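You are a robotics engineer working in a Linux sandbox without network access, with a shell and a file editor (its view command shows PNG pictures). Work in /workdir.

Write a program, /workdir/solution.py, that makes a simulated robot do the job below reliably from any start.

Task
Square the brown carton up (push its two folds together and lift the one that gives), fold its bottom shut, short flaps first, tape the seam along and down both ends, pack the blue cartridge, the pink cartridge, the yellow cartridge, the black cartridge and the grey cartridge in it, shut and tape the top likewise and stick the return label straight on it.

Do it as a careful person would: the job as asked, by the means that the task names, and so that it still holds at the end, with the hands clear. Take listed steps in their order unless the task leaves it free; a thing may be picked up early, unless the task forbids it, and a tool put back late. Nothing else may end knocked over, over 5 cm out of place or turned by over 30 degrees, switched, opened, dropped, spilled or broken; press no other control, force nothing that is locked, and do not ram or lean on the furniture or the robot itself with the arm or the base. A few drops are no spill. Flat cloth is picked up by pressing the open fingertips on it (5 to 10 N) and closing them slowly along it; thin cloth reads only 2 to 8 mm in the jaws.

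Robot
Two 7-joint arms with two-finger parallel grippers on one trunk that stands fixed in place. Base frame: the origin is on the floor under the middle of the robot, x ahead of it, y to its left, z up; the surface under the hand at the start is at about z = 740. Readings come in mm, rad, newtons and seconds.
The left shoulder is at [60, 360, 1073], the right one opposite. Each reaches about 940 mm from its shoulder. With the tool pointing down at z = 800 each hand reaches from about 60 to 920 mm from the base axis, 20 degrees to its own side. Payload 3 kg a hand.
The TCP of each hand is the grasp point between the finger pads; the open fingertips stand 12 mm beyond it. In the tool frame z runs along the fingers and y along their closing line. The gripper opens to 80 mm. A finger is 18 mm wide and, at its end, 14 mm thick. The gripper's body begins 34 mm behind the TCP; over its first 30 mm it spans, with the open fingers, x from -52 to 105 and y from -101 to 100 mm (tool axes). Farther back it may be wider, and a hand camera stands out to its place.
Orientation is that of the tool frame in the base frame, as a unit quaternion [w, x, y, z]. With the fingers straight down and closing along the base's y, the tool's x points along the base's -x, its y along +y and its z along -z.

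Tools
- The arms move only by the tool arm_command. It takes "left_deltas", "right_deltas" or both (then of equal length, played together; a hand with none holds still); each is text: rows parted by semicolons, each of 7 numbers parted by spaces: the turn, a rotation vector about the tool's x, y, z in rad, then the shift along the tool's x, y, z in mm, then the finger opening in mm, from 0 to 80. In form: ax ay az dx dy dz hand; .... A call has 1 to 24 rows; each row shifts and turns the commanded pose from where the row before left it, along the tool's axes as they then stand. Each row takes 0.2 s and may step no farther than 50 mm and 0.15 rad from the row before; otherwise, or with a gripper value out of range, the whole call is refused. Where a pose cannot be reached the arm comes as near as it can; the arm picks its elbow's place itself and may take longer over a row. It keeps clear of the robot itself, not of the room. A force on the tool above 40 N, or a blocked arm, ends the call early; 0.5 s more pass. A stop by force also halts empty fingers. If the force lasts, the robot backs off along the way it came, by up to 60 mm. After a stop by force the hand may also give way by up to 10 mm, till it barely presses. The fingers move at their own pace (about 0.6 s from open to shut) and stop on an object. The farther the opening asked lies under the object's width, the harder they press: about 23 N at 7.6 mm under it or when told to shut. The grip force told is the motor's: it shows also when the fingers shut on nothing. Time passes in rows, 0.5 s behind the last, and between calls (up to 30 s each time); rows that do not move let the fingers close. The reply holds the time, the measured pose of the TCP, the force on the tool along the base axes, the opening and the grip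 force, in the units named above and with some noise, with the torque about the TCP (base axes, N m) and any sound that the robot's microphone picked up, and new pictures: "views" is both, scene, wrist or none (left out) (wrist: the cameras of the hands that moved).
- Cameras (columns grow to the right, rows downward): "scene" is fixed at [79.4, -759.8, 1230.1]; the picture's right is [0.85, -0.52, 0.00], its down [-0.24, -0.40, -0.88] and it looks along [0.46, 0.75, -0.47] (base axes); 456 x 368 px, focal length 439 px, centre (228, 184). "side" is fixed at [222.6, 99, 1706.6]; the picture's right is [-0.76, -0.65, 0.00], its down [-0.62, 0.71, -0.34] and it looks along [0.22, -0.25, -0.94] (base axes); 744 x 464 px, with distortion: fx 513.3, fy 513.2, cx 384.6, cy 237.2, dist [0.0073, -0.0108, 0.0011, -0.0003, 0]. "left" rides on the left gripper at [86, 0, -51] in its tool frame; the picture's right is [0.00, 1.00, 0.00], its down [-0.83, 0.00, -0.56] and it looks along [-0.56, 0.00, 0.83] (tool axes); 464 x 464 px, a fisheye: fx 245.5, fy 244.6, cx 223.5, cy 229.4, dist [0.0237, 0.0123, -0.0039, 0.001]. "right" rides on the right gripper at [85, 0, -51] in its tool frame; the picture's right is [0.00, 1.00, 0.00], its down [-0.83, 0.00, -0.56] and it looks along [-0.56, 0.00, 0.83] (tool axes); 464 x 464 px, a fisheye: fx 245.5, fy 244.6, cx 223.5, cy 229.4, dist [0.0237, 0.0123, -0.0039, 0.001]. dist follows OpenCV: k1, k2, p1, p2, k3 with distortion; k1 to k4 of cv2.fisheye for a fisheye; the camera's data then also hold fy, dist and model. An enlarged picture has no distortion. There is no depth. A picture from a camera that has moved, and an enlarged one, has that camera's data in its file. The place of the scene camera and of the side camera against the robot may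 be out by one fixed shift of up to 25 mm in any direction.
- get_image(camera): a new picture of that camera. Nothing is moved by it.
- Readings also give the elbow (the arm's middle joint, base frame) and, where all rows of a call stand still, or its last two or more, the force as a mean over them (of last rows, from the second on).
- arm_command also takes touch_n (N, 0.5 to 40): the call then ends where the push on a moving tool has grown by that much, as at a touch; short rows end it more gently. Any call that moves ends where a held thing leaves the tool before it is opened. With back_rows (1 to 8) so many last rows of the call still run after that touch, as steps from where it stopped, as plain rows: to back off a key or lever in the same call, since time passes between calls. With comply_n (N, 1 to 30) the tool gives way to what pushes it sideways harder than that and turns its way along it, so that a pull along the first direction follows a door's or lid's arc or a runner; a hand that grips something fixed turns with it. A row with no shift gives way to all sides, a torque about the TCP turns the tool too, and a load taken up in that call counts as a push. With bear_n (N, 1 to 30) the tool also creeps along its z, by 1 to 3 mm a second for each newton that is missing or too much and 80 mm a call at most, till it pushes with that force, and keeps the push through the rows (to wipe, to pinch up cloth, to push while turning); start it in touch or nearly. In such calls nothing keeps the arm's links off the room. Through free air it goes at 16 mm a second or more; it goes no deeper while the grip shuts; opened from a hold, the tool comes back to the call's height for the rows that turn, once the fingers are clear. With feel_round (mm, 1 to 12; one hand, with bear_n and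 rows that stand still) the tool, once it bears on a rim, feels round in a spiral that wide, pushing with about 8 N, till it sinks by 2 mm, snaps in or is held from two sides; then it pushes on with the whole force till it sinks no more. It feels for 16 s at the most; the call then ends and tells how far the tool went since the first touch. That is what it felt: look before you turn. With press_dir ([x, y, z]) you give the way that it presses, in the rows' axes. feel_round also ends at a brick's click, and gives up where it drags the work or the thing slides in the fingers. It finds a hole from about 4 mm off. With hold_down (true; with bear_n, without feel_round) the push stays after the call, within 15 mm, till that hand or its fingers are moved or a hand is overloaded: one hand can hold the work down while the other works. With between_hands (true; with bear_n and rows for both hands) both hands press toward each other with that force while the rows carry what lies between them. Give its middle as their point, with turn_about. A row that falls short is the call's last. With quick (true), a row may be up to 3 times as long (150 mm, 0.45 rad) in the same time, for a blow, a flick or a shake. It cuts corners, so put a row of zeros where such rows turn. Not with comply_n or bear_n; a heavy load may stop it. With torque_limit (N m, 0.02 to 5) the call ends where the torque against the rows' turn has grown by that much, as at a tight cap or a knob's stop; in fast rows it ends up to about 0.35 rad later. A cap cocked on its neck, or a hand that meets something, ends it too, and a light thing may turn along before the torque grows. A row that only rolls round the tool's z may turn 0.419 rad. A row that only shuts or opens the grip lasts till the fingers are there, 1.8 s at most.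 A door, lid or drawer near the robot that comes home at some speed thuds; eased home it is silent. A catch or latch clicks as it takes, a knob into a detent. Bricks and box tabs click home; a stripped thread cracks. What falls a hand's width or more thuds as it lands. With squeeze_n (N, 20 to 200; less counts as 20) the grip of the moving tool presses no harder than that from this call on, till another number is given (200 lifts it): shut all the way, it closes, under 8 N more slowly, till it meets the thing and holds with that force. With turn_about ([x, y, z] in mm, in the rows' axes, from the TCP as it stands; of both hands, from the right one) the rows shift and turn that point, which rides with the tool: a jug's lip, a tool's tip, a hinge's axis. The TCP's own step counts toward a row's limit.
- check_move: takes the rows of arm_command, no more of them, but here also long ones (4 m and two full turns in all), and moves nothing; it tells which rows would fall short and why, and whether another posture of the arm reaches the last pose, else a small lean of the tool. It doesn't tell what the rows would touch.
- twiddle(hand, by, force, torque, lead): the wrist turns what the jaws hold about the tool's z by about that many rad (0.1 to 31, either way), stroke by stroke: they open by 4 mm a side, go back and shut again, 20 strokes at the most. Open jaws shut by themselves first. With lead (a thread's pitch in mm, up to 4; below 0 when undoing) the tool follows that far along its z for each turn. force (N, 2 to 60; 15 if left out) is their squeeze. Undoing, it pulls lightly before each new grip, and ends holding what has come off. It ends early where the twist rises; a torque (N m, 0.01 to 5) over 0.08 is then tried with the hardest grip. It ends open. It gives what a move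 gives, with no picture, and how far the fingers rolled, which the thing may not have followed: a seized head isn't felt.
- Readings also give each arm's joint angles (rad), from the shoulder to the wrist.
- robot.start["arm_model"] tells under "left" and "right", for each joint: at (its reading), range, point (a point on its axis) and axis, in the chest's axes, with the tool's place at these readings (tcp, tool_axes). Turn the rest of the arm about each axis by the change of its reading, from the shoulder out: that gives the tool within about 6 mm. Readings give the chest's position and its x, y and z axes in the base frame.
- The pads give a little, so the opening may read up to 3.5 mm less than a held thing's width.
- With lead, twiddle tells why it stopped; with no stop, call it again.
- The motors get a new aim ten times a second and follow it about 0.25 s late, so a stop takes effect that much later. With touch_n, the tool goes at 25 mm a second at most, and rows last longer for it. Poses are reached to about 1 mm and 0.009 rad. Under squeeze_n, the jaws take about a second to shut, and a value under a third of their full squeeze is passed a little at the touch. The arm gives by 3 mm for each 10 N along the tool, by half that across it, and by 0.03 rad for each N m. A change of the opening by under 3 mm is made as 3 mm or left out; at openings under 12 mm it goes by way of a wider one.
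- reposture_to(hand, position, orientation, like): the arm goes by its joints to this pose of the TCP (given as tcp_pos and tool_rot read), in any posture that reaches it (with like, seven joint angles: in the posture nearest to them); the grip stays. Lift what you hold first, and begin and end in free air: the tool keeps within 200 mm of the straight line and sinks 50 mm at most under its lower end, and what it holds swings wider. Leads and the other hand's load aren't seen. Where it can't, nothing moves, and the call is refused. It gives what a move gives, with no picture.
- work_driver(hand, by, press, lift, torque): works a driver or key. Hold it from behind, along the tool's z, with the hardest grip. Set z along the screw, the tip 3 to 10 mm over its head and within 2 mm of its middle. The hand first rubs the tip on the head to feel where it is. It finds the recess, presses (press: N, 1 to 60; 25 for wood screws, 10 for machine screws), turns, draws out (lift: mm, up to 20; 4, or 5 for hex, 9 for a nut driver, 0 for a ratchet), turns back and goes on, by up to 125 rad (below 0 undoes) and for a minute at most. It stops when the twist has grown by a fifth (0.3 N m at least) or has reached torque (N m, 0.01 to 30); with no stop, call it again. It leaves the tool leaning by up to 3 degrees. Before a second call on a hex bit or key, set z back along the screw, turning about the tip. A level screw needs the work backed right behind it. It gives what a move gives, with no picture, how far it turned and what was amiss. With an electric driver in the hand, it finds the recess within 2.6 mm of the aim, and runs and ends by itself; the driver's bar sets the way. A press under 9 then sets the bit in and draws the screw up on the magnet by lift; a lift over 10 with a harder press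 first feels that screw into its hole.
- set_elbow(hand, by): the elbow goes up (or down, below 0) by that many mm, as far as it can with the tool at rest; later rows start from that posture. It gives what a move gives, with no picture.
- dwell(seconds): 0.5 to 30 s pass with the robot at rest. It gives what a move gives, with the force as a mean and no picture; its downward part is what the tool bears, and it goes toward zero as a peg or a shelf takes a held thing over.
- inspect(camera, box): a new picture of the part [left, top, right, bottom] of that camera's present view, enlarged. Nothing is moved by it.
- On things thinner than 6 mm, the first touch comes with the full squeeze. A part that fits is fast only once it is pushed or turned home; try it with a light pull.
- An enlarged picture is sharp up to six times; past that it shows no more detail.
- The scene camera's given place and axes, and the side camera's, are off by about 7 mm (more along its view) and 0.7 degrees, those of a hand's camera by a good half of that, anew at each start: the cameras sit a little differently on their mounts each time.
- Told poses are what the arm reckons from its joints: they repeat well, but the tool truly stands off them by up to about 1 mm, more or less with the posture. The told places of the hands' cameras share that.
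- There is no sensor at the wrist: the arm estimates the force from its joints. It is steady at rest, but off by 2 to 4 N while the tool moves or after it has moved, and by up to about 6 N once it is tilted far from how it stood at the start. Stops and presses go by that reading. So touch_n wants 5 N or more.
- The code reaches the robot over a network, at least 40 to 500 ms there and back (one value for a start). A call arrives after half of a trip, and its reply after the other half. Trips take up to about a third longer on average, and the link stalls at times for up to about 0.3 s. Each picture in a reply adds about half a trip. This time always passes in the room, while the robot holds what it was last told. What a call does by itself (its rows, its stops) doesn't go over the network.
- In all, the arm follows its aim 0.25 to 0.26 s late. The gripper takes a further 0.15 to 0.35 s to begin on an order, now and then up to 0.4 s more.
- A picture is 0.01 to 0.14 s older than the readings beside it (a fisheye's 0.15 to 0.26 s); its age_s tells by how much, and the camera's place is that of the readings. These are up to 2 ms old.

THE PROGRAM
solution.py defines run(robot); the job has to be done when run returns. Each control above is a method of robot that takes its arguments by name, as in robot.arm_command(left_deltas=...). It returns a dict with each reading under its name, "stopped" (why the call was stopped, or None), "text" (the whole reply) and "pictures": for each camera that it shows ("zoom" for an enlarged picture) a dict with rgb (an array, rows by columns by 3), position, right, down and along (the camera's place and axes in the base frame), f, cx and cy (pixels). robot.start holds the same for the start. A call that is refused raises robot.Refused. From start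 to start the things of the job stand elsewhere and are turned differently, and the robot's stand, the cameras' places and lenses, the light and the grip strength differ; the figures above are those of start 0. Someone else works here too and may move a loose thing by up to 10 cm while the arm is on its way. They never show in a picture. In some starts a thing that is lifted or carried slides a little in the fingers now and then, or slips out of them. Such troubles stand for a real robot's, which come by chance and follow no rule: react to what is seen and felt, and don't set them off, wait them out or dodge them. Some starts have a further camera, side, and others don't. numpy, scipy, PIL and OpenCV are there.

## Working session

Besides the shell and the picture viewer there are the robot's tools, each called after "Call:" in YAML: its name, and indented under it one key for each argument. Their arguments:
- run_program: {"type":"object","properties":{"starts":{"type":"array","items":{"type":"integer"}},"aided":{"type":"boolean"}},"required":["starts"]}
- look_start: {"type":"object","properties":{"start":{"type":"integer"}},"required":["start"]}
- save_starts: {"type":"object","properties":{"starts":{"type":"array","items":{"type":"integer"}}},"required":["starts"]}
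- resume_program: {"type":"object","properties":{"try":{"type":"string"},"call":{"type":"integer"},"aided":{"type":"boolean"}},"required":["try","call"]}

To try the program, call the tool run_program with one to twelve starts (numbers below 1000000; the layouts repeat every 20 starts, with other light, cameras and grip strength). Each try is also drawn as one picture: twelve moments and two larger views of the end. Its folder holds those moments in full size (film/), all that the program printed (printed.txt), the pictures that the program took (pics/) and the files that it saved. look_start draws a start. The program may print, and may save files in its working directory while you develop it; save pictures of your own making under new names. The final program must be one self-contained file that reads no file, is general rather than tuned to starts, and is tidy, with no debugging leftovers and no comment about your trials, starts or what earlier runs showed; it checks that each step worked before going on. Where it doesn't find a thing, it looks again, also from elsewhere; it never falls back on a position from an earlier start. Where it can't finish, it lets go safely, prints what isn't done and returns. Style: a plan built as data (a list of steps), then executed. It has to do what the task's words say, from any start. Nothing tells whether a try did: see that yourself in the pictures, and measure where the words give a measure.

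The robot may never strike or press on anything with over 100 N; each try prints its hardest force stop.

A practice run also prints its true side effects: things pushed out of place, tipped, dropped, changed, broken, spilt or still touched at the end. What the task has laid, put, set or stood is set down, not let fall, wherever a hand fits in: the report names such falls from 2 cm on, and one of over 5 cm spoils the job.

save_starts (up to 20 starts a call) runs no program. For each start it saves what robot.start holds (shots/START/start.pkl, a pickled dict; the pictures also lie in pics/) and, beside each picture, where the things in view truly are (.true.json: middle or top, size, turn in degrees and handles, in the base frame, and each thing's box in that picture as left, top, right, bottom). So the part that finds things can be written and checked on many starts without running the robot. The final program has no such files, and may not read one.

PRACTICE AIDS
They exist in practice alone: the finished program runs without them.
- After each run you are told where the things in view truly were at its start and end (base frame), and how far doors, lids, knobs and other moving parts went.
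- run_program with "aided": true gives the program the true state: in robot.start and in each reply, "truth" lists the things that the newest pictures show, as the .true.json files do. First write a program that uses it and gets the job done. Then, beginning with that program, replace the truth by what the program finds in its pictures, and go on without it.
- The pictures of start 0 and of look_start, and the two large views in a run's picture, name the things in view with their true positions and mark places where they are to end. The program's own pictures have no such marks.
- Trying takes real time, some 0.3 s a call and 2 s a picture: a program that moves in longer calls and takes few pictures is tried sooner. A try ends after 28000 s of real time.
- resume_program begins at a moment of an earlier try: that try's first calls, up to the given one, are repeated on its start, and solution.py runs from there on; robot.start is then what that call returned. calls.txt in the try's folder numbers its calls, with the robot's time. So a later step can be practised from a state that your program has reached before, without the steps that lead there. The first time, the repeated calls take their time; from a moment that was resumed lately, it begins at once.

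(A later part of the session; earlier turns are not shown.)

```bash
cd /workdir; cat src/d_poses.py
```

```text
# ------------------------------------------------------------------ where the hands go

def pressing_flat(flat, lift):
    """Fingertips of both hands on top of the flat carton."""
    return {hand: tips_on(flat.at(110 * side, 0, TABLE + 11.3 + 1.3 * side + lift),
                          leaning(side * flat.u, 20 + 5 * side, -flat.u), 60, Z) for hand, side in SIDE.items()}


def fold_line(angle):
    """Where along the flat carton its rising fold is kept while it opens."""
    return (LENGTH + WIDTH) / 2 + np.interp(angle, [35, 60], [0, 20])


def backstop(flat, angle, squeeze):
    """The left hand against the fold that stays on the table."""
    tilt = np.interp(angle, [41, 85], [0, 33])
    u = fold_line(angle) - LENGTH - WIDTH * cos(angle) + squeeze
    height = TABLE + np.interp(angle, [28, 40], [2, 4.5]) + 18 * sin(tilt)
    return pose_with((-9, 0, TIP), flat.at(u, 0, height), leaning(-flat.u, tilt, -flat.u), 50)


def between_folds(flat, angle, squeeze):
    """Both hands against the two folds of the carton, which is opened to an angle."""
    fold = flat.at(fold_line(angle) - squeeze / 2, 0, TABLE + 9 + WIDTH * sin(angle))
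    return {'left': backstop(flat, angle, squeeze / 2), 'right': pose_with((-9, 0, 0), fold, axes(-Z, flat.u), 50)}


def astride_fold(flat, crease, angle, press, grip=16):
    """The right fingers astride the raised fold, whose wall is hinged at u = crease."""
    steep = np.interp(angle, [25, 55], [72, 60])
    inset = 16 / sin(steep) if angle < steep else 16 * (sin(steep) + cos(steep) * cos(angle) / sin(angle))
    u = crease + (WIDTH - press) * cos(angle) + CARD * sin(angle) - inset
    roof = flat.at(u, 0, TABLE + 2 * CARD + (WIDTH - press) * sin(angle))
    return pose_with((0, grip / 2, TIP), roof, leaning(flat.u, 90 - steep, -flat.w), grip)


def standing_up(tube, angle, goal, hand, skew):
    """A pinch on the upper bottom flap of the lying carton, and the way that stands it up at goal."""
    side = SIDE[hand]
    ahead = tube.w * cos(skew) - side * tube.u * sin(skew)
    flap = tube.at(WIDTH * cos(angle) + 50 * side, 10 - DEPTH / 2 - FLAP, TABLE + 1.5 * CARD + WIDTH * sin(angle))
    pinch = Pose(flap, axes(ahead, side * tube.u), 0)
    middle = tube.shifted(WIDTH / 2 * cos(angle))
    path = []
    for share in np.linspace(0, 1, 13):
        place, pitch = middle.toward(goal, share), 90 * share
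        R = turn(Z, place.yaw - tube.yaw) @ turn(tube.u, -pitch)
        height = TABLE + 15 + (CARD + WIDTH / 2) * cos(pitch) + (DEPTH / 2 + FLAP) * sin(pitch)
        offset = pinch.p - middle.at(z=TABLE + CARD + WIDTH / 2)
        path.append(Pose(place.at(z=height) + R @ offset, R @ pinch.R, 0))
    return pinch, path


def on_flap(hinge, inward, x, angle, reach, tilt, grip, face=1, gap=0):
    """The inner fingertip on the outer (face 1) or inner (face -1) side of a flap that leans inward by angle."""
    R = leaning(-inward, tilt, x)
    inner = np.sign(R[:, 1] @ inward)
    along = inward * sin(angle) + Z * cos(angle)
    normal = face * (Z * sin(angle) - inward * cos(angle))
    if face > 0 and angle < -tilt:
        edge = hinge + along * FLAP + normal * CARD / 2 - inward * gap
        return pose_with((0, inner * (grip / 2 + FINGER), TIP - 15), edge, R, grip)
    clear = (CARD if face > 0 else 0) + FINGER / 2 * abs(R[:, 1] @ normal) + gap
    return pose_with((0, inner * (grip + FINGER) / 2, TIP), hinge + along * reach + normal * clear, R, grip)


def on_short_flaps(box, rim, shear, angle, gap=0):
    across = box.w * sin(shear) + box.u * cos(shear)
    reach, tilt = np.interp(angle, [90, 130], [50, 42]), np.interp(angle, [110, 152], [25, 15])
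    return {hand: on_flap(box.at(side * LENGTH / 2, 0, rim - SHORT_DROP), -side * np.cross(across, Z), -across,
                          angle, reach, tilt, 80, gap=gap) for hand, side in SIDE.items()}


def on_long_flaps(box, rim, angle, gap=0):
    reach = np.interp(angle, [-15, 20, 70], [60, 48, 40])
    tilt, grip = np.interp(angle, [-20, 15], [15, 35]), np.interp(angle, [-70, -25], [10, 80])
    return {hand: on_flap(box.at(0, side * WIDTH / 2, rim), -side * box.w, side * box.u,
                          angle, reach, tilt, grip, gap=gap) for hand, side in SIDE.items()}


def inside_long_flaps(box, rim, angle, gap=0):
    tilt, grip = np.interp(angle, [-70, -30], [15, 25]), np.interp(angle, [-90, -30], [40, 80])
    return {hand: on_flap(box.at(0, side * WIDTH / 2, rim), -side * box.w, side * box.u,
                          angle, 55, tilt, grip, face=-1, gap=gap) for hand, side in SIDE.items()}


def squeezing(box, height, gap, ends, tilt):
    """Both hands against the end walls or the long walls of the carton."""
    across, half = (box.u, LENGTH / 2) if ends else (box.w, WIDTH / 2)
    return {hand: tips_on(box.at(z=height) + side * across * (half + CARD + gap),
                          leaning(side * across, tilt, side * across), 60, side * across)
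            for hand, side in SIDE.items()}


def rolling(box, height, gap, pitch, roll):
    """Both hands against the end walls, pitched down from level and rolled about the carton's length."""
    poses = {}
    for hand, side in SIDE.items():
        out = side * box.u
        R = turn(box.u, roll) @ leaning(out, 90 - pitch, out * sin(pitch) - Z * cos(pitch))
        poses[hand] = tips_on(box.at(side * (LENGTH / 2 + CARD + gap), 0, height), R, 60, out)
    return poses


def holding_down(box, rim, angle):
    """The left fingertips on the nearer long flap, clear of the seam."""
    spot = box.at(0, 22 * sin(angle) - CARD * cos(angle) - WIDTH / 2, rim + 22 * cos(angle) + CARD * sin(angle))
    return tips_on(spot, leaning(-box.w, 55, Z), 70, Z)


ROLLER = np.array([223.0, -32.0, 29.0])     # in the gun's frame: from the handle's middle, on the table
END = LENGTH / 2 + CARD + 12                # along the carton, where the roller's middle is as it touches an end wall
GUN_OUTLINE = (120, 25, 52), (-61, 0, 10), (223, -32, 12)      # circles round its roll, its butt and its roller
GUN_GRASP = Pose(np.array([54.0, 0.0, 30.0]), axes(-Z, -X), 0)


def gun_lying(place, grasp, lift=0):
    """The right hand on the gun that lies on the table."""
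    return Gun(*place, HANDLE_HEIGHT + lift).holding(grasp)


def gun_raising(place, grasp, aloft, yaw):
    """The way on which the lying gun is lifted and swung till it hangs head down, where its weight can't turn it."""
    way = [gun_lying(place, grasp, lift) for lift in (30, 170)]
    for share in np.linspace(0, 1, 6)[1:]:
        turned = place.shifted(yaw=wrap(yaw - place.yaw) * share)
        R = turn(turned.w, 90 * share) @ gun_lying(turned, grasp).R
        way.append(Pose(way[1].p + (aloft - way[1].p) * [share, share, np.sqrt(share)], R, 0))
    return way


def on_butt(place, a, height, lean):
    """The right hand near the butt of a gun that points along a place, leaning toward its head."""
    return Pose(place.at(a, 0, TABLE + height), leaning(place.u, lean, -place.u), 0)


def tipping_gun(home):
    """The way on which a gun that hangs by its butt is swung past upright and laid down on its other side."""
    back = home.shifted(yaw=180)
    arc = [on_butt(back, 305 * cos(angle) - 255, 30 * cos(angle) + 292 * sin(angle), 15 + angle * 0.4)
           for angle in sweep(78, 2, 8)]
    return [on_butt(back, -190, 310, -10), on_butt(back, -190, 310, 46), *arc]


def fetching(gun, goal):
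    """The pinch on a fallen gun, opened to the width it holds, and the way that lays it on its plate at a goal."""
    if gun.rest == 0:
        pinch = gun._replace(roll=0).holding(GUN_GRASP).opened(22)
        return pinch, [gun_lying(goal, GUN_GRASP, lift) for lift in (100, 25)]
    if gun.rest == -180:
        pinch = on_butt(gun.place, -42, max(17, gun.height - 42 * sin(gun.slope)), -6 - gun.slope).opened(22)
        return pinch, tipping_gun(goal)
    height, slope = GUN_RESTS[gun.rest]         # on edge: held by its roll, and set down leaning so that it tips over
    grasp = Pose(np.array([114, 27 + 35 * sin(gun.rest), 28]), axes(-Y * gun.rest, -X), 0)
    beside = goal.shifted(w=-35 * sin(gun.rest))
    way = [Gun(*beside, height + lift, slope, gun.rest / 2).holding(grasp) for lift in (100, 30)]
    return gun.holding(grasp).opened(54), way


def carrying(start, end, turns):
    """The way between two poses, on which the hand makes so many whole turns more than it has to."""
    swing = rotation_vector(end.R @ start.R.T)
    return [Pose(start.p + (end.p - start.p) * share,
                 turn(Z, 360 * turns * share) @ Rotation.from_rotvec(swing * share).as_matrix() @ start.R, 0)
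            for share in np.linspace(0, 1, 7)]


def gun_working(box, rim, grasp, along, height, lean, aside=0, bank=0):
    """The right hand with the gun's roller over the seam, its handle leaning ahead."""
    R = turn(box.u, bank) @ turn(box.w, lean) @ axes(box.w, -Z)
    return Pose(box.at(along, aside, rim + CARD + height) + R @ (grasp.p - ROLLER), R @ grasp.R, 0)


def hand_outline(pose):
    """Points on the outside of a hand: fingertips, fingers, body, drive, camera and wrist."""
    finger = pose.grip / 2 + np.array([0, 0.5, 1]) * FINGER
    parts = (((-9, 0, 9), finger, (TIP, 0)), ((-9, 9), finger[2:] + 10, (-22,)), ((-20, 20), range(1, 102, 20), (-34,)),
             ((-52,), (16,), (-44, -78)), ((90, 105), (13,), (-47, -66)), ((-45, 45), (0, 30), (-100, -150, -200)))
    points = np.array([point for part in parts for point in itertools.product(*part)])
    return pose.p + np.r_[points, points * [1, -1, 1]] @ pose.R.T


def cartridge_pinches(cartridge):
    """Pinches on the corners of a cartridge, each with its drawbacks. With a slant, its other end hangs low."""
    slants = {27: 0, 36: 1, 45: 2, 54: 3, 18: 4, 9: 6, 0: 7}
    for (closing, other), s, t, slant in itertools.product(((1, 2), (2, 1)), (-1, 1), (-1, 1), slants):
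        along, down = cartridge.R[:, 0] * s, cartridge.R[:, other] * t
        R = axes(down * cos(slant) + along * sin(slant), along * cos(slant) - down * sin(slant))
        p = cartridge.p - (along * CARTRIDGE[0] + down * CARTRIDGE[other]) / 2 + R @ (15 * sin(45 - slant) + 1, 0, 6)
        if -R[2, 2] > cos(50) and (cartridge.p - p) @ R[:, 2] > 10:
            for room in (18, 13, 8):
                yield Pose(p, R, CARTRIDGE[closing] + room), slants[slant] + 4 * closing - room / 5 - along[1] / 2


def in_carton(box, hand, held, w, lift=0, grip=0):
    """A hand as deep in the open carton as it fits with the cartridge that is given in its frame."""
    height = max(TABLE + 75, FLOOR + 1 + held.corners()[:, 2].max())
    u = np.clip(9 - held.p[0], -45, -7)
    return Pose(box.at(SIDE[hand] * u, w, height + lift), axes(-Z, SIDE[hand] * box.u), grip)


def label_pinch(label, side, back, lift, grip):
    """The left fingers at the end of the label that stands out of its feeder, with the camera on one side."""
    return Pose(label.at(-46 - back, 0, TABLE + 78 + lift), leaning(-label.u, 30, side * label.w), grip)


def taking_label(label, side):
    """The way on which the lower finger gets under the label's end, bends it up, and the hand peels it off."""
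    stations = (19, 22, 40), (0, 0, 40), (-2, 3, 25), (-3, 8, 14), (-3, 18, 0), (-10, 42, 0), (-30, 107, 0)
    return [label_pinch(label, side, *station) for station in stations]


def laying(spot, side, back, lift, grip=0):
    """The left fingertips with the label's end, behind and above the spot that its middle is to lie on."""
    return pose_with(TIP * Z, spot.at(-back, 0, RIM_UPRIGHT + CARD + lift), leaning(-spot.u, 45, side * spot.w), grip)


def laying_label(spot, side):
    """The way on which the label's free end meets the carton, and the rest is swung down about it."""
    arc = [laying(spot, side, np.sqrt(92 ** 2 - lift ** 2) - 50, lift) for lift in (72, 62, 50, 40, 30, 20, 12)]
    return [laying(spot, side, 20, 95), *arc]


DAB = 5, 2.5, 0.5, -1.5, -3.5, -3.5, 5      # heights of the fingertips in one gentle press


def dabbing(spot, u, lift, grip=30):
    """The right fingertips on the label."""
    return tips_on(spot.at(u, 0, RIM_UPRIGHT + CARD + lift), leaning(spot.u, 25, spot.u), grip, Z)
```

```bash
cd /workdir; cat src/e_job.py
```

```text
# ------------------------------------------------------------------ the job

class Job:
    """The steps of the job. Each looks before it acts and checks afterwards; each may be tried again."""

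    def __init__(self, robot):
        self.arms = Arms(robot)
        self.eyes = Eyes(robot, self.arms)
        self.carton = None          # as it was seen last
        self.seen = None            # the arms' reading at that time
        self.hopes = []             # what it may have become since
        self.put_back = None        # how to get rid of what a hand holds
        self.gun = None             # where the gun lies, if that is known
        self.grasp = GUN_GRASP      # the right hand in the gun's frame
        self.loose = {}             # the cartridges that are still to be packed, by colour
        self.shown = {}             # how much of each colour the carton showed before that cartridge was taken
        self.misses = []            # pinches that did not work
        self.rows = {-1: 0, 1: 0}   # widths of the cartridges along the two long walls
        self.gap = {-1: WIDTH / 2, 1: WIDTH / 2}        # how far the room between them reaches toward each wall

    def look(self):
        if self.seen is not self.arms.reading:
            self.carton = self.eyes.carton([*self.hopes, self.carton], self.gun)
            self.seen, self.hopes = self.arms.reading, []
        return self.carton

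    def let_go(self):
        """Set down what is held and take both hands up and away."""
        arms = self.arms
        put_back, self.put_back = self.put_back, None
        if put_back:
            put_back()
        for hand in HANDS:
            if arms.aim[hand].grip < 12:
                arms.grip(hand, arms.width(hand) + 14)
        arms.rise(*HANDS)
        arms.park(*HANDS)

    def part_hands(self):
        left, right = (self.arms.aim[hand] for hand in HANDS)
        apart = 22 * unit((left.p - right.p) * [1, 1, 0])
        self.arms.move(left=left.moved(apart), right=right.moved(-apart), step=6, slack=30)

    def around(self, colour):
        """The things that stand near a cartridge."""
        return [feeder_block(self.feeder)] + [other for name, other in self.loose.items() if other and name != colour]

    def note_cartridge(self, views, colour, spot, reach):
        cartridge = match_cartridge(views, colour, spot, reach, self.around(colour))
        self.loose[colour] = cartridge or self.loose[colour]
        return cartridge and Place(*cartridge.p[:2], 0)

    def find_cartridge(self, colour):
        """Find a cartridge, and see how those next to it lie."""
        def match(views, spot):
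            for name, other in self.loose.items():
                if name != colour and other and spot.distance(Place(*other.p)) < 95:
                    self.note_cartridge(views, name, Place(*other.p[:2], 0), 30)
            return self.note_cartridge(views, colour, spot, 90)

        guess = Place(*self.loose[colour].p[:2], 0) if self.loose[colour] else self.tray
        self.loose[colour] = None
        self.eyes.find(colour + ' cartridge', self.packer, guess,
                       lambda spot: from_above(self.packer, spot), match, near=45)

    def survey(self):
        views = self.eyes.survey()
        flat = Carton(Place(550, -250, -90), None, 1, 0, 0, 0, 0)
        middle = rough_place(views['right'][1::2], brown, lambda place: flat.centred(place).shape(),
                             flat.place, TABLE + 8, 420, range(-180, 0, 6))
        self.carton = flat.centred(middle)
        self.feeder = rough_place(views['left'], navy, lambda place: [feeder_block(place).corners()],
                                  Place(550, 200, 0), TABLE + 50, 320, range(-45, 45, 6))
        bright = [rough_place(views['left'][-1:], ink, cartridge_shape, Place(550, 50, 0), TABLE + 40, 320,
                              range(-180, 0, 15)) for ink in (blue, pink, yellow)]
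        self.tray = Place(*np.median(bright, 0)[:2], 0)
        self.loose = dict.fromkeys(COLOURS)
        row = [self.note_cartridge(views['left'][1::2], colour, self.tray, 200) for colour in COLOURS]
        require(sum(map(bool, row)) > 2, 'the cartridges are not to be seen')
        self.gun = match_gun(views['right'][-1], Place(middle.x, middle.y - 330, 0)) or self.eyes.gun(middle).place
        self.gun_home = self.gun
        self.left_limit = min(place.y for place in row if place) - 58
        self.right_limit = max(self.gun.at(u, w)[1] + radius for u, w, radius in GUN_OUTLINE)
        edge = table_edge(views['right'][-1], middle)
        spot = max(edge.x + 135, 435), self.left_limit - 240
        self.spot = Place(*spot, 0.6 * yaw_of(spot) - 90)
        self.packer = 'left' if self.spot.distance(Place(*self.arms.shoulder('left'))) < 750 else 'right'

    def centre_flat(self):
        arms, flat = self.arms, self.look().middle
        goal = Place(self.spot.x, (self.left_limit + self.right_limit) / 2 + 5, -90)
        self.hopes = [self.carton.centred(goal)]
        way = [pressing_flat(flat.toward(goal, share), -2.5) for share in np.linspace(0, 1, 6)]
        arms.approach(**by_hand([pressing_flat(flat, 15), *way]))
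        arms.move(**way[0], step=4, hold=2)
        arms.move(**by_hand(way[1:]), step=15, swing=0.05)
        arms.move(**pressing_flat(goal, 60))
        require(self.look().middle.near(goal, 12, 6), 'the flat carton did not slide along')

    def square(self):
        arms, flat = self.arms, self.look().place.shifted(WIDTH / 2)
        if self.carton.shear > 15:
            return
        self.hopes = [self.carton._replace(shear=30).centred(flat)]
        squeezes = {2: 23, 7: 23, 12: 20, 20: 14, 30: 10, 40: 7, 50: 6, 60: 5, 70: 5, 80: 5}
        opening = [between_folds(flat, angle, squeeze) for angle, squeeze in squeezes.items()]
        arms.approach(**by_hand([between_folds(flat, 2, -13), *opening]))
        self.put_back = self.part_hands
        arms.move(**opening[0], step=3, hold=2)
        arms.move(**opening[1], step=2, hold=1)
        arms.move(**by_hand(opening[2:]), step=6, hold=2)
        arms.move(**by_hand([between_folds(flat, angle, 0) for angle in (70, 60, 50, 40, 32, 25)]), step=10)
        self.put_back = None
        arms.move(**between_folds(flat, 25, -16))
        require(self.look().shear > 15, 'the fold did not give')

    def overfold(self):
        """Fold the walls well past square, since the card springs back."""
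        arms, tube = self.arms, self.look()
        if tube.shear > 72:
            return

        def crease(angle):
            return fold_line(angle) - WIDTH * cos(angle)

        flat, low = tube.place.shifted(LENGTH / 2 - crease(tube.shear)), tube.shear - 5
        self.hopes = [tube._replace(place=flat.shifted(crease(85) + 10 - LENGTH / 2), shear=82)]
        rising = [{'left': backstop(flat, angle, 0), 'right': astride_fold(flat, crease(angle), angle, 0)}
                  for angle in sweep(low, 85, 8)]
        presses = {92: 4.5, 100: 5.5, 110: 6, 120: 4, 128: 2, 135: 0}
        over = [astride_fold(flat, crease(85), angle, press) for angle, press in presses.items()]
        presses = {120: 1, 110: 3, 100: 4, 90: 4, 84: 1}
        back = [astride_fold(flat, crease(85) + 10, angle, press) for angle, press in presses.items()]
        start = {'left': backstop(flat, low, -10),
                 'right': astride_fold(flat, crease(low), low, 0, 45)}
        arms.approach(left=[start['left'].moved(Z * 40), rising[-1]['left']],
                      right=[start['right'].moved(Z * 50), *over])
        arms.move(**start, step=10)
        arms.move(**by_hand(rising[:1] * 3))
        arms.move(**by_hand(rising), step=5, hold=1)
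        arms.move(right=astride_fold(flat, crease(85), 85, 5), step=3, hold=1)
        arms.shift(flat.u * -12, 'left', step=4)
        arms.shift(flat.u * -110 + Z * 200, 'left')
        arms.move(right=over, step=5)
        arms.wait(4)
        arms.move(right=back, step=6, hold=2)
        arms.shift(Z * 15 + flat.u * 8, 'right', step=3)
        require(self.look().shear > 72, 'the walls sprang back')

    def stand_up(self):
        if self.look().rim:
            return
        self.slide_to(Place(self.spot.x, min(-210, self.left_limit - 140), -90))
        arms, tube = self.arms, self.carton
        goal = self.spot if self.packer == 'left' else tube.middle
        self.hopes = [tube._replace(place=goal, rim=RIM_INVERTED)]
        pinch, way = standing_up(tube.place, tube.shear, goal, 'left', 20)
        ready = pinch.moved(-45 * pinch.R[:, 2]).opened(40)

        def set_down():
            arms.shift(Z * -40, 'left', step=3, touch=6)
            arms.grip('left', 30)
            arms.shift(-30 * arms.aim['left'].R[:, 2], 'left')

        arms.park('right')
        arms.approach(left=[ready, *way])
        self.put_back = set_down
        arms.move(left=pinch.opened(40), step=12)
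        require(1.5 < arms.grip('left', 0) < 6, 'the flap is not between the fingers')
        arms.move(left=way, step=25, swing=0.1)
        self.put_back = None
        set_down()
        require(self.look().rim, 'the carton does not stand')

    def fold_short(self):
        self.slide_to(self.spot)
        arms, (box, rim, shear) = self.arms, self.carton[:3]
        self.hopes = [self.carton.with_flaps(short=88)]
        way = [on_short_flaps(box, rim, np.interp(angle, [30, 90], [shear, 90]), angle) for angle in sweep(0, 156, 8)]
        arms.approach(**by_hand([on_short_flaps(box, rim, shear, 0, gap=20), *way]))
        arms.move(**by_hand(way), step=8)
        arms.wait(6)
        arms.move(**by_hand(way[:7:-1]), step=12)
        carton = self.look()
        require(min(carton.left, carton.right) > 40, 'a short flap stands up again')

    def fold_long(self):
        self.slide_to(self.spot)
        arms, carton = self.arms, self.carton
        box, rim, start = carton.place, carton.rim, min(carton.near, carton.far)
        self.hopes = [carton.with_flaps(long=38)]
        way = [on_long_flaps(box, rim, angle) for angle in sweep(start, 99, 8)]
        arms.approach(**by_hand([on_long_flaps(box, rim, start, gap=15), *way]))
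        arms.move(**by_hand(way), step=7)
        arms.wait(10)
        arms.move(**by_hand([on_long_flaps(box, rim, angle) for angle in sweep(90, 15, 10)]), step=12)
        carton = self.look()
        require(min(carton.near, carton.far) > 22, 'a long flap stands up again')

    def working_yaw(self, point):
        """How the gun has to face when it hangs head down at a point, for its butt to clear the arm."""
        offset = point - self.arms.shoulder('right')
        return yaw_of(offset) - np.interp(np.hypot(*offset[:2]), [370, 430, 480, 530, 580], [55, 64, 73, 95, 115])

    def taping_place(self):
        """Where the carton has to stand for the right arm to run the gun over it and down both ends."""
        place = self.spot._replace(y=np.clip(-330, self.gun_home.at(54)[1] + 258, self.left_limit - 140))
        return place._replace(yaw=self.working_yaw(place.at()) - 90)

    def slide_to(self, goal):
        """Slide and turn the carton on the table between both hands, unless it is there already."""
        arms, carton = self.arms, self.look()
        if carton.middle.near(goal, 22, 7):
            return
        self.hopes = [carton.centred(goal)]
        height = carton.rim - 26 if carton.rim else TABLE + CARD + 0.8 * WIDTH * sin(carton.shear)
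        offset = 0 if carton.rim else 0.3 * WIDTH * cos(carton.shear)
        places = [carton.middle.toward(goal, share).shifted(offset) for share in np.linspace(0, 1, 9)]
        flaps = {True: min(carton.left, carton.right), False: min(carton.near, carton.far)}
        tilts = {ends: 42 if carton.rim and angle < 25 else 15 for ends, angle in flaps.items()
                 if ends or carton.rim and angle > 25}
        ways = {ends: [squeezing(place, height, -2.5, ends, tilt) for place in places] for ends, tilt in tilts.items()}
        ends = min(ways, key=lambda ends: arms.strain(**by_hand(ways[ends][::4])))
        arms.approach(**by_hand([squeezing(places[0], height, 18, ends, tilts[ends]), *ways[ends]]))
        self.put_back = self.part_hands
        arms.move(**ways[ends][0], step=5, hold=2)
        arms.move(**by_hand(ways[ends]), step=20, swing=0.1, hold=2)
        self.put_back = None
        arms.move(**squeezing(places[-1], height, 20, ends, tilts[ends]), step=6)
        require(self.look().middle.near(goal, 22, 7), 'the carton did not slide along')

    def close_on_gun(self, pinch):
        """Go down along the fingers to a pinch, whose opening is the width that they are to meet, and shut them."""
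        arms, opening = self.arms, pinch.grip + 23
        require(not arms.move(right=pinch.opened(opening), step=5, touch=8), 'the fingers met something on their way')
        require(abs(arms.grip('right', 0) - pinch.grip) < 5, 'the gun is not between the fingers')

    def release_gun(self):
        arms = self.arms
        arms.shift(Z * -50, 'right', step=3, touch=6)
        arms.grip('right', min(80, arms.width('right') + 23))
        arms.shift(-60 * arms.aim['right'].R[:, 2], 'right', step=10)

    def carton_clearance(self, poses):
        carton = standing(self.carton.place, LENGTH + 2 * CARD, WIDTH + 2 * CARD, TABLE, self.carton.rim + 60)
        return min(carton.distances(hand_outline(pose)).min() for pose in poses)

    def fetch_gun(self):
        """Seek the gun and bring it a step nearer to lying in its place. Returns where it lies, if that is known."""
        arms, home = self.arms, self.gun_home
        gun = self.eyes.gun(self.carton.place)
        if gun.lies_well() and gun.place.near(home, 45, 12):
            return gun.place
        options = {goal: fetching(gun, goal) for goal in (home, home.shifted(60), home.shifted(170, 0, 180))}
        goal = min(options, key=lambda goal: arms.strain(right=options[goal][1]) + goal.distance(home) / 200
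                   + 10 * (self.carton_clearance(options[goal][1]) < 10))
        pinch, way = options[goal]
        aside = Place(self.spot.x, self.left_limit - 130, -90)
        if self.carton_clearance([pinch]) < 5 and not self.carton.place.near(aside, 22, 7):
            self.slide_to(aside)
            return None
        high = SAFE + (180 if gun.rest == -180 else 40)
        up = arms.climb('right', pinch.opened(0), high)
        over = min((carrying(up[-1], arms.climb('right', way[0], high)[-1], turns) for turns in (0, -1, 1)),
                   key=lambda over: arms.strain(right=[pinch, *over]))

        def lay():
            if arms.grip('right', 0) > 10:
                arms.approach(high, right=way)
                arms.move(right=way[1:], step=12, swing=0.08)
                self.release_gun()

        arms.approach(right=[pinch.moved(-90 * pinch.R[:, 2]).opened(pinch.grip + 23), pinch, *over])
        self.close_on_gun(pinch)
        self.put_back = lay
        arms.move(right=up + over, step=14, swing=0.06, slack=300)
        lay()
< truncated lines 278-338 >
...p.moved(-X * (height - 10 + (push - 11) / 3))
                    return
            raise Trouble('the roller does not meet the seam')

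        def along_and_down():
            run((-104, 10, 5), (106, 10, 5), step=8)
            run((106, 22, 5), (END + 6, 22, 65), (END + 6, -6, 65), step=10)
            run((END - 4, -12, 65), step=3)
            run((END - 4, -38, 65), step=3)
            run((END + 4, -50, 65), (END + 4, -50, 35), step=4, swing=0.08)
            run((END + 40, -50, 35), (END + 40, 90, 10), (60, 130, 0), step=15)

        up = -20, 0, 9          # banked toward the robot, the wrist keeps clear of what stands behind the carton
        give = np.interp(arms.reading['right_finger_force'], [20, 32], [9, 0])      # of the gun in a weak grip
        holding = [holding_down(box, rim, angle) for angle in sweep(start, 90, 8)]
        arms.approach(left=[holding[0].moved(Z * 15), *holding])
        arms.move(left=holding + [holding[-1].moved(Z * -9)], step=4, hold=2)
        arms.bring(rim + 330, right=poses([(0, 130, 0), (-END - 15, 60, *up), (-END, -35, *up), (-104, 10, 5),
                                           (106, 22, 5), (END + 6, 22, 65), (END - 4, -38, 65)]))
        require(self.gun_sits_well(), 'the gun has slipped')
        shutting = [(-104, 12 + FLAP * cos(angle), 5, WIDTH / 2 + 4 - FLAP * sin(angle))
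                    for angle in sweep(start, 82, 8)]
        run((-104, shutting[0][1] + 20, *shutting[0][2:]), step=20)
        hanging = arms.force('right')[2]
        run(*shutting, step=5)
        bear_on_seam(hanging)
        along_and_down()
        require(self.gun_sits_well(), 'the gun has slipped')
        run((-END - 15, 90, *up), (-END - 12, -35, *up), step=20)
        run((-END + 8 + give, give / 2 - 35, *up), step=3)
        run((-END + 8 + give, give / 2 - 13, *up), step=3)
        run((-END - 6, -4, *up), (-END - 6, 35, *up), (-104, 35, 5), (-104, 25, 5), step=5)
        bear_on_seam(arms.force('right')[2])
        along_and_down()

    def lay_gun_down(self):
        """Lay the gun in its place, or farther out if something is in the way."""
        arms, high = self.arms, self.carton.rim + 330
        arms.rise('right', height=high)
        arms.shift(Z * 50, 'left', step=10, slack=50)
        if arms.width('right') < 10:
            return
        arms.bring(high, right=self.gun_way(self.gun_home)[::-1])
        arms.park('left')
        self.gun_sits_well()
        for aside in (0, 42):
            place = self.gun_home._replace(y=self.gun_home.y - aside)
            way = self.gun_way(place)
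            arms.move(right=way[1 if aside else -1:0:-1], step=14, swing=0.06, slack=100)
            if not arms.move(right=way[0], step=25, touch=8):
                break
        self.release_gun()
        self.gun = place

    def return_gun(self):
        if self.put_back:
            self.lay_gun_down()
        self.put_back = None
        self.find_gun()

    def check_tape(self):
        self.slide_to(self.spot)
        arms, carton = self.arms, self.carton
        require(min(carton.near, carton.far) > 62, 'the tape does not hold the flaps')
        views = self.eyes.look(**{hand: looking(carton.place.shifted(yaw=90 + 90 * side), 300, carton.rim - TABLE + 190)
                                  for hand, side in SIDE.items()})
        self.seen = arms.reading
        bare = [name for name, contrast in tape_contrasts(views, carton.place, carton.rim).items() if contrast < 0.25]
        require(not bare, 'there is no tape on ' + ', '.join(bare))

    def flip(self):
        arms, box, goal = self.arms, self.look().place, self.spot
        if self.carton.rim == RIM_UPRIGHT:
            return
        low, high, down = RIM_INVERTED + CARD - 62, TABLE + 195, TABLE + 62
        options = []
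        for roll in (180, -180):
            way = [rolling(box, np.interp(pitch, [0, 45], [high, low + 25]), -3, pitch, 0) for pitch in (45, 30, 15, 0)]
            way += [rolling(box.toward(goal, share), high, -3, 0, roll * share) for share in np.linspace(0, 1, 13)[1:]]
            way += [rolling(goal, np.interp(pitch, [-25, 0], [down + 25, high]), -3, pitch, roll)
                    for pitch in (-12, -25)]
            options.append((arms.strain(**by_hand(way[::2])), roll, way))
        _, roll, way = min(options, key=lambda option: option[0])
        start = rolling(box, low, -3, 45, 0)

        def turn_back():
            done = np.argmax([np.trace(pair['left'].R.T @ arms.aim['left'].R) for pair in way])
            arms.move(**by_hand([*way[done::-1], start]), step=10, slack=30)
            self.part_hands()

        arms.approach(**by_hand([rolling(box, low, 18, 45, 0), *way]))
        self.put_back = turn_back
        arms.move(**start, step=5, hold=2)
        arms.move(**by_hand(way), step=20, swing=0.12, hold=2, slack=15)
        require((arms.force('right') - arms.force('left')) @ goal.u > 4, 'the carton is no longer between the hands')
        self.put_back, self.carton = self.part_hands, Carton(goal, RIM_UPRIGHT, 90, 0, 0, 0, 0)
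        arms.move(**rolling(goal, down, -3, -25, roll), step=4, hold=2)
        self.put_back = None
        arms.move(**by_hand([rolling(goal, down + rise, gap, -25, roll) for rise, gap in ((0, 5), (25, 25))]), step=6)
        arms.rise(*HANDS)
        self.look()

    def spread(self):
        self.slide_to(self.spot)
        arms, carton = self.arms, self.carton
        box, rim, start = carton.place, carton.rim, max(carton.near, carton.far)
        self.hopes = [carton.with_flaps(long=-82)]
        way = [inside_long_flaps(box, rim, angle) for angle in sweep(start, -140, 8)]
        arms.approach(**by_hand([inside_long_flaps(box, rim, start, gap=18), *way]))
        arms.move(**by_hand(way), step=8)
        arms.wait(6)
        arms.move(**by_hand([inside_long_flaps(box, rim, angle) for angle in sweep(-132, -60, 8)]), step=12)
        carton = self.look()
        require(max(carton.near, carton.far) < -55, 'a long flap stands up again')

    def best_pinch(self, colour):
        """The best pinch on a cartridge, and how clear it is of the things around."""
        around = [*self.around(colour), standing(self.tray, 2000, 2000, 0, TABLE),
                  standing(self.carton.place, LENGTH + 2 * CARD, WIDTH + 2 * CARD, TABLE, RIM_UPRIGHT + FLAP)]
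        options = []
        for pinch, drawback in cartridge_pinches(self.loose[colour]):
            clearance = min(thing.distances(hand_outline(pinch)).min() for thing in around)
            drawback += 5 * sum(np.linalg.norm(miss.point(-50 * Z) - pinch.point(-50 * Z)) < 12 for miss in self.misses)
            options.append((drawback - 2 * min(clearance, 4), clearance, pinch))
        options = sorted(options, key=lambda option: option[0])[:20]
        return min(options, key=lambda option: option[0] + self.arms.strain(**{self.packer: option[2:]}))[1:]

    def take_cartridge(self, colour, pinch):
        """Pinch a cartridge and lift it. Returns how it sits in the hand."""
        arms, hand, cartridge = self.arms, self.packer, self.loose[colour]
        self.misses.append(pinch)
        arms.approach(**{hand: [pinch.moved(Z * 45), pinch]})
        if arms.move(**{hand: pinch}, step=5, touch=8):
            require(arms.pose(hand).p[2] < pinch.p[2] + 5, 'the fingers met something on their way down')
            arms.shift(Z * 1.5, hand)
        held = Block((cartridge.p - arms.pose(hand).p) @ pinch.R, pinch.R.T @ cartridge.R, CARTRIDGE)
        require(abs(arms.grip(hand, 0) - np.ptp(held.corners()[:, 1])) < 4, 'the cartridge is not between the fingers')
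        self.misses = []

        def put_back():
            if arms.grip(hand, 0) < 10:
                self.loose[colour] = cartridge._replace(p=arms.pose(hand).point(held.p))
            else:
                arms.approach(**{hand: [pinch.moved(Z * 30).opened(0)]})
                arms.move(**{hand: pinch.opened(0)}, step=4, touch=6)

        self.put_back = put_back
        arms.shift(Z * 50, hand, step=12)
        return held

    def stow(self, held):
        """Lower the held cartridge between the others, push those toward the long walls with it and let it go."""
        arms, hand, box = self.arms, self.packer, self.carton.place
        _, width, _ = np.ptp(held.corners(), axis=0)
        limit = 44.5 - width / 2                        # the fingers keep clear of the walls
        entry = np.clip((self.gap[1] - self.gap[-1]) / 2, -limit, limit)
        pushes = held.corners()[:, 2].max() > 48        # low enough not to tip the others over
        arms.approach(**{hand: [in_carton(box, hand, held, entry, 50), in_carton(box, hand, held, entry)]})
        for w in np.clip(entry + np.array([0, 5, -5, 10, -10]), -limit, limit):
            arms.move(**{hand: in_carton(box, hand, held, w, 45)}, step=10)
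            if not arms.move(**{hand: in_carton(box, hand, held, w, 3)}, step=5, touch=7):
                break
        for side in (-1, 1) if self.rows[-1] else (-1,):
            room = WIDTH / 2 - 2 - self.rows[side] if pushes else self.gap[side] - 3
            w = side * min(limit, room - width / 2)
            arms.move(**{hand: in_carton(box, hand, held, w, 3)}, step=6)
            self.gap[side] = side * w + width / 2
        arms.move(**{hand: in_carton(box, hand, held, w)}, step=3, hold=1)
        require(arms.width(hand) > width - 4, 'the cartridge has slipped')
        self.put_back = None
        self.rows[side] += width
        self.gap[side] -= width
        arms.grip(hand, width + 9)
        arms.move(**{hand: in_carton(box, hand, held, w / 2, 60, width + 9)}, step=15)

    def note_packed(self):
        """Look into the carton, and strike off the cartridges that have turned up in it."""
        box = self.look().place
        for colour in list(self.loose):
            shown = contents(self.eyes.views.values(), box, colour)
            if shown > self.shown.get(colour, np.inf) + 3.5:
                del self.loose[colour]

    def pack(self, colour):
        """Pack a cartridge; if another one hems it in, that one goes first."""
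        self.note_packed()
        while colour in self.loose:
            self.arms.park(*set(HANDS) - {self.packer})
            self.find_cartridge(colour)
            pinches = {name: self.best_pinch(name) for name, other in self.loose.items()
                       if other and np.linalg.norm(other.p - self.loose[colour].p) < 75}
            taken = colour if pinches[colour][0] > -1 else max(pinches, key=lambda name: pinches[name][0])
            self.shown = {taken: contents(self.eyes.views.values(), self.carton.place, taken)}
            self.stow(self.take_cartridge(taken, pinches[taken][1]))
            self.note_packed()
            require(taken not in self.loose, 'the %s cartridge is not to be seen in the carton' % taken)

    def label_spot(self):
        """On the nearer long flap, along the seam."""
        return self.carton.place.shifted(w=-44)

    def take_label(self, spot):
        """Peel the label off its feeder. Returns the side that the hand's camera is on."""
        arms = self.arms
        label = self.eyes.find('label', 'left', self.feeder.shifted(-33), lambda place: [looking(place, 125, 275)],
                               match_label)
        side = min((-1, 1), key=lambda side: arms.carrying_strain(
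            'left', [taking_label(label, side)[0].raised(TABLE + 260), *taking_label(label, side)],
            laying_label(spot, side)))
        way = taking_label(label, side)
        arms.approach(TABLE + 260, left=way)
        arms.move(left=way[1], step=8, hold=1)
        arms.move(left=way[2:4], hold=3)
        arms.move(left=way[4], hold=5)
        arms.move(left=way[5:], step=5, hold=2)
        return side

    def lay_label(self):
        arms = self.arms
        self.look()
        spot = self.label_spot()
        if match_label(self.eyes.views.values(), spot, RIM_UPRIGHT + CARD):
            return
        arms.park('right')
        side = self.take_label(spot)
        way = laying_label(spot, side)
        arms.approach(TABLE + 260, left=way)
        arms.move(left=way[1:], step=5, hold=2)
        arms.approach(TABLE + 260, right=[dabbing(spot, 30, 20), dabbing(spot, -48, 0)])
        arms.move(right=[dabbing(spot, 30, lift) for lift in DAB[:-1]], step=4, hold=1)
        arms.move(left=laying(spot, side, 42, 14, 8), step=2, hold=5)
        arms.move(left=[laying(spot, side, 60, 14, 8), laying(spot, side, 80, 40, 8)], step=3, hold=2)
        arms.move(left=laying(spot, side, 160, 200, 8))
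        arms.shift(Z * 12, 'right')
        arms.move(right=[dabbing(spot, u, lift) for u in (10, -10, -30, -48) for lift in DAB], step=25)

    def find_label(self):
        spot = self.label_spot()
        views = self.eyes.scan('right', [looking(spot.shifted(yaw=105), 30, 330)])
        label = match_label(views, spot, RIM_UPRIGHT + CARD)
        require(label, 'the label is not on the carton')
        return label

    def press_label(self):
        arms = self.arms
        arms.park('left')
        label = self.find_label()
        arms.approach(TABLE + 260, right=[dabbing(label, 40, 15, 10), dabbing(label, -48, 0)])
        for grip, spots in ((10, (40, 18, -4, -26, -48)), (40, (-48, -26, -4, 18, 40))):
            arms.move(right=dabbing(label, spots[0], 8, grip), step=8, hold=4)
            arms.move(right=[dabbing(label, u, lift, grip) for u in spots for lift in DAB], step=25)
        require(self.find_label().near(self.label_spot(), 25, 8), 'the label does not lie straight on the carton')

    def finish(self):
        self.arms.park(*HANDS)


# back: how many earlier steps to redo if this one fails; needed: whether the later ones depend on it
Step = namedtuple('Step', 'name action arguments back needed', defaults=((), 0, True))


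def shutting(part):
    return [Step('fold the short %s flaps' % part, Job.fold_short),
            Step('fold the long %s flaps' % part, Job.fold_long, back=1),
            Step('take the tape gun for the %s' % part, Job.take_gun),
            Step('tape the %s' % part, Job.tape, back=1),
            Step('put the tape gun back after the %s' % part, Job.return_gun, needed=False),
            Step('check the tape on the %s' % part, Job.check_tape, back=3)]


PLAN = [
    Step('find the things', Job.survey),
    Step('slide the flat carton clear', Job.centre_flat),
    Step('push the folds together and open the carton', Job.square),
    Step('square the carton', Job.overfold, back=1),
    Step('stand the carton bottom up', Job.stand_up, back=2),
    *shutting('bottom'),
    Step('turn the carton over', Job.flip),
    Step('spread the long top flaps', Job.spread),
    *(Step('pack the %s cartridge' % colour, Job.pack, (colour,)) for colour in COLOURS),
    *shutting('top'),
    Step('lay the label on the carton', Job.lay_label),
    Step('press the label down', Job.press_label, back=1),
    Step('take the hands clear', Job.finish),
]
```

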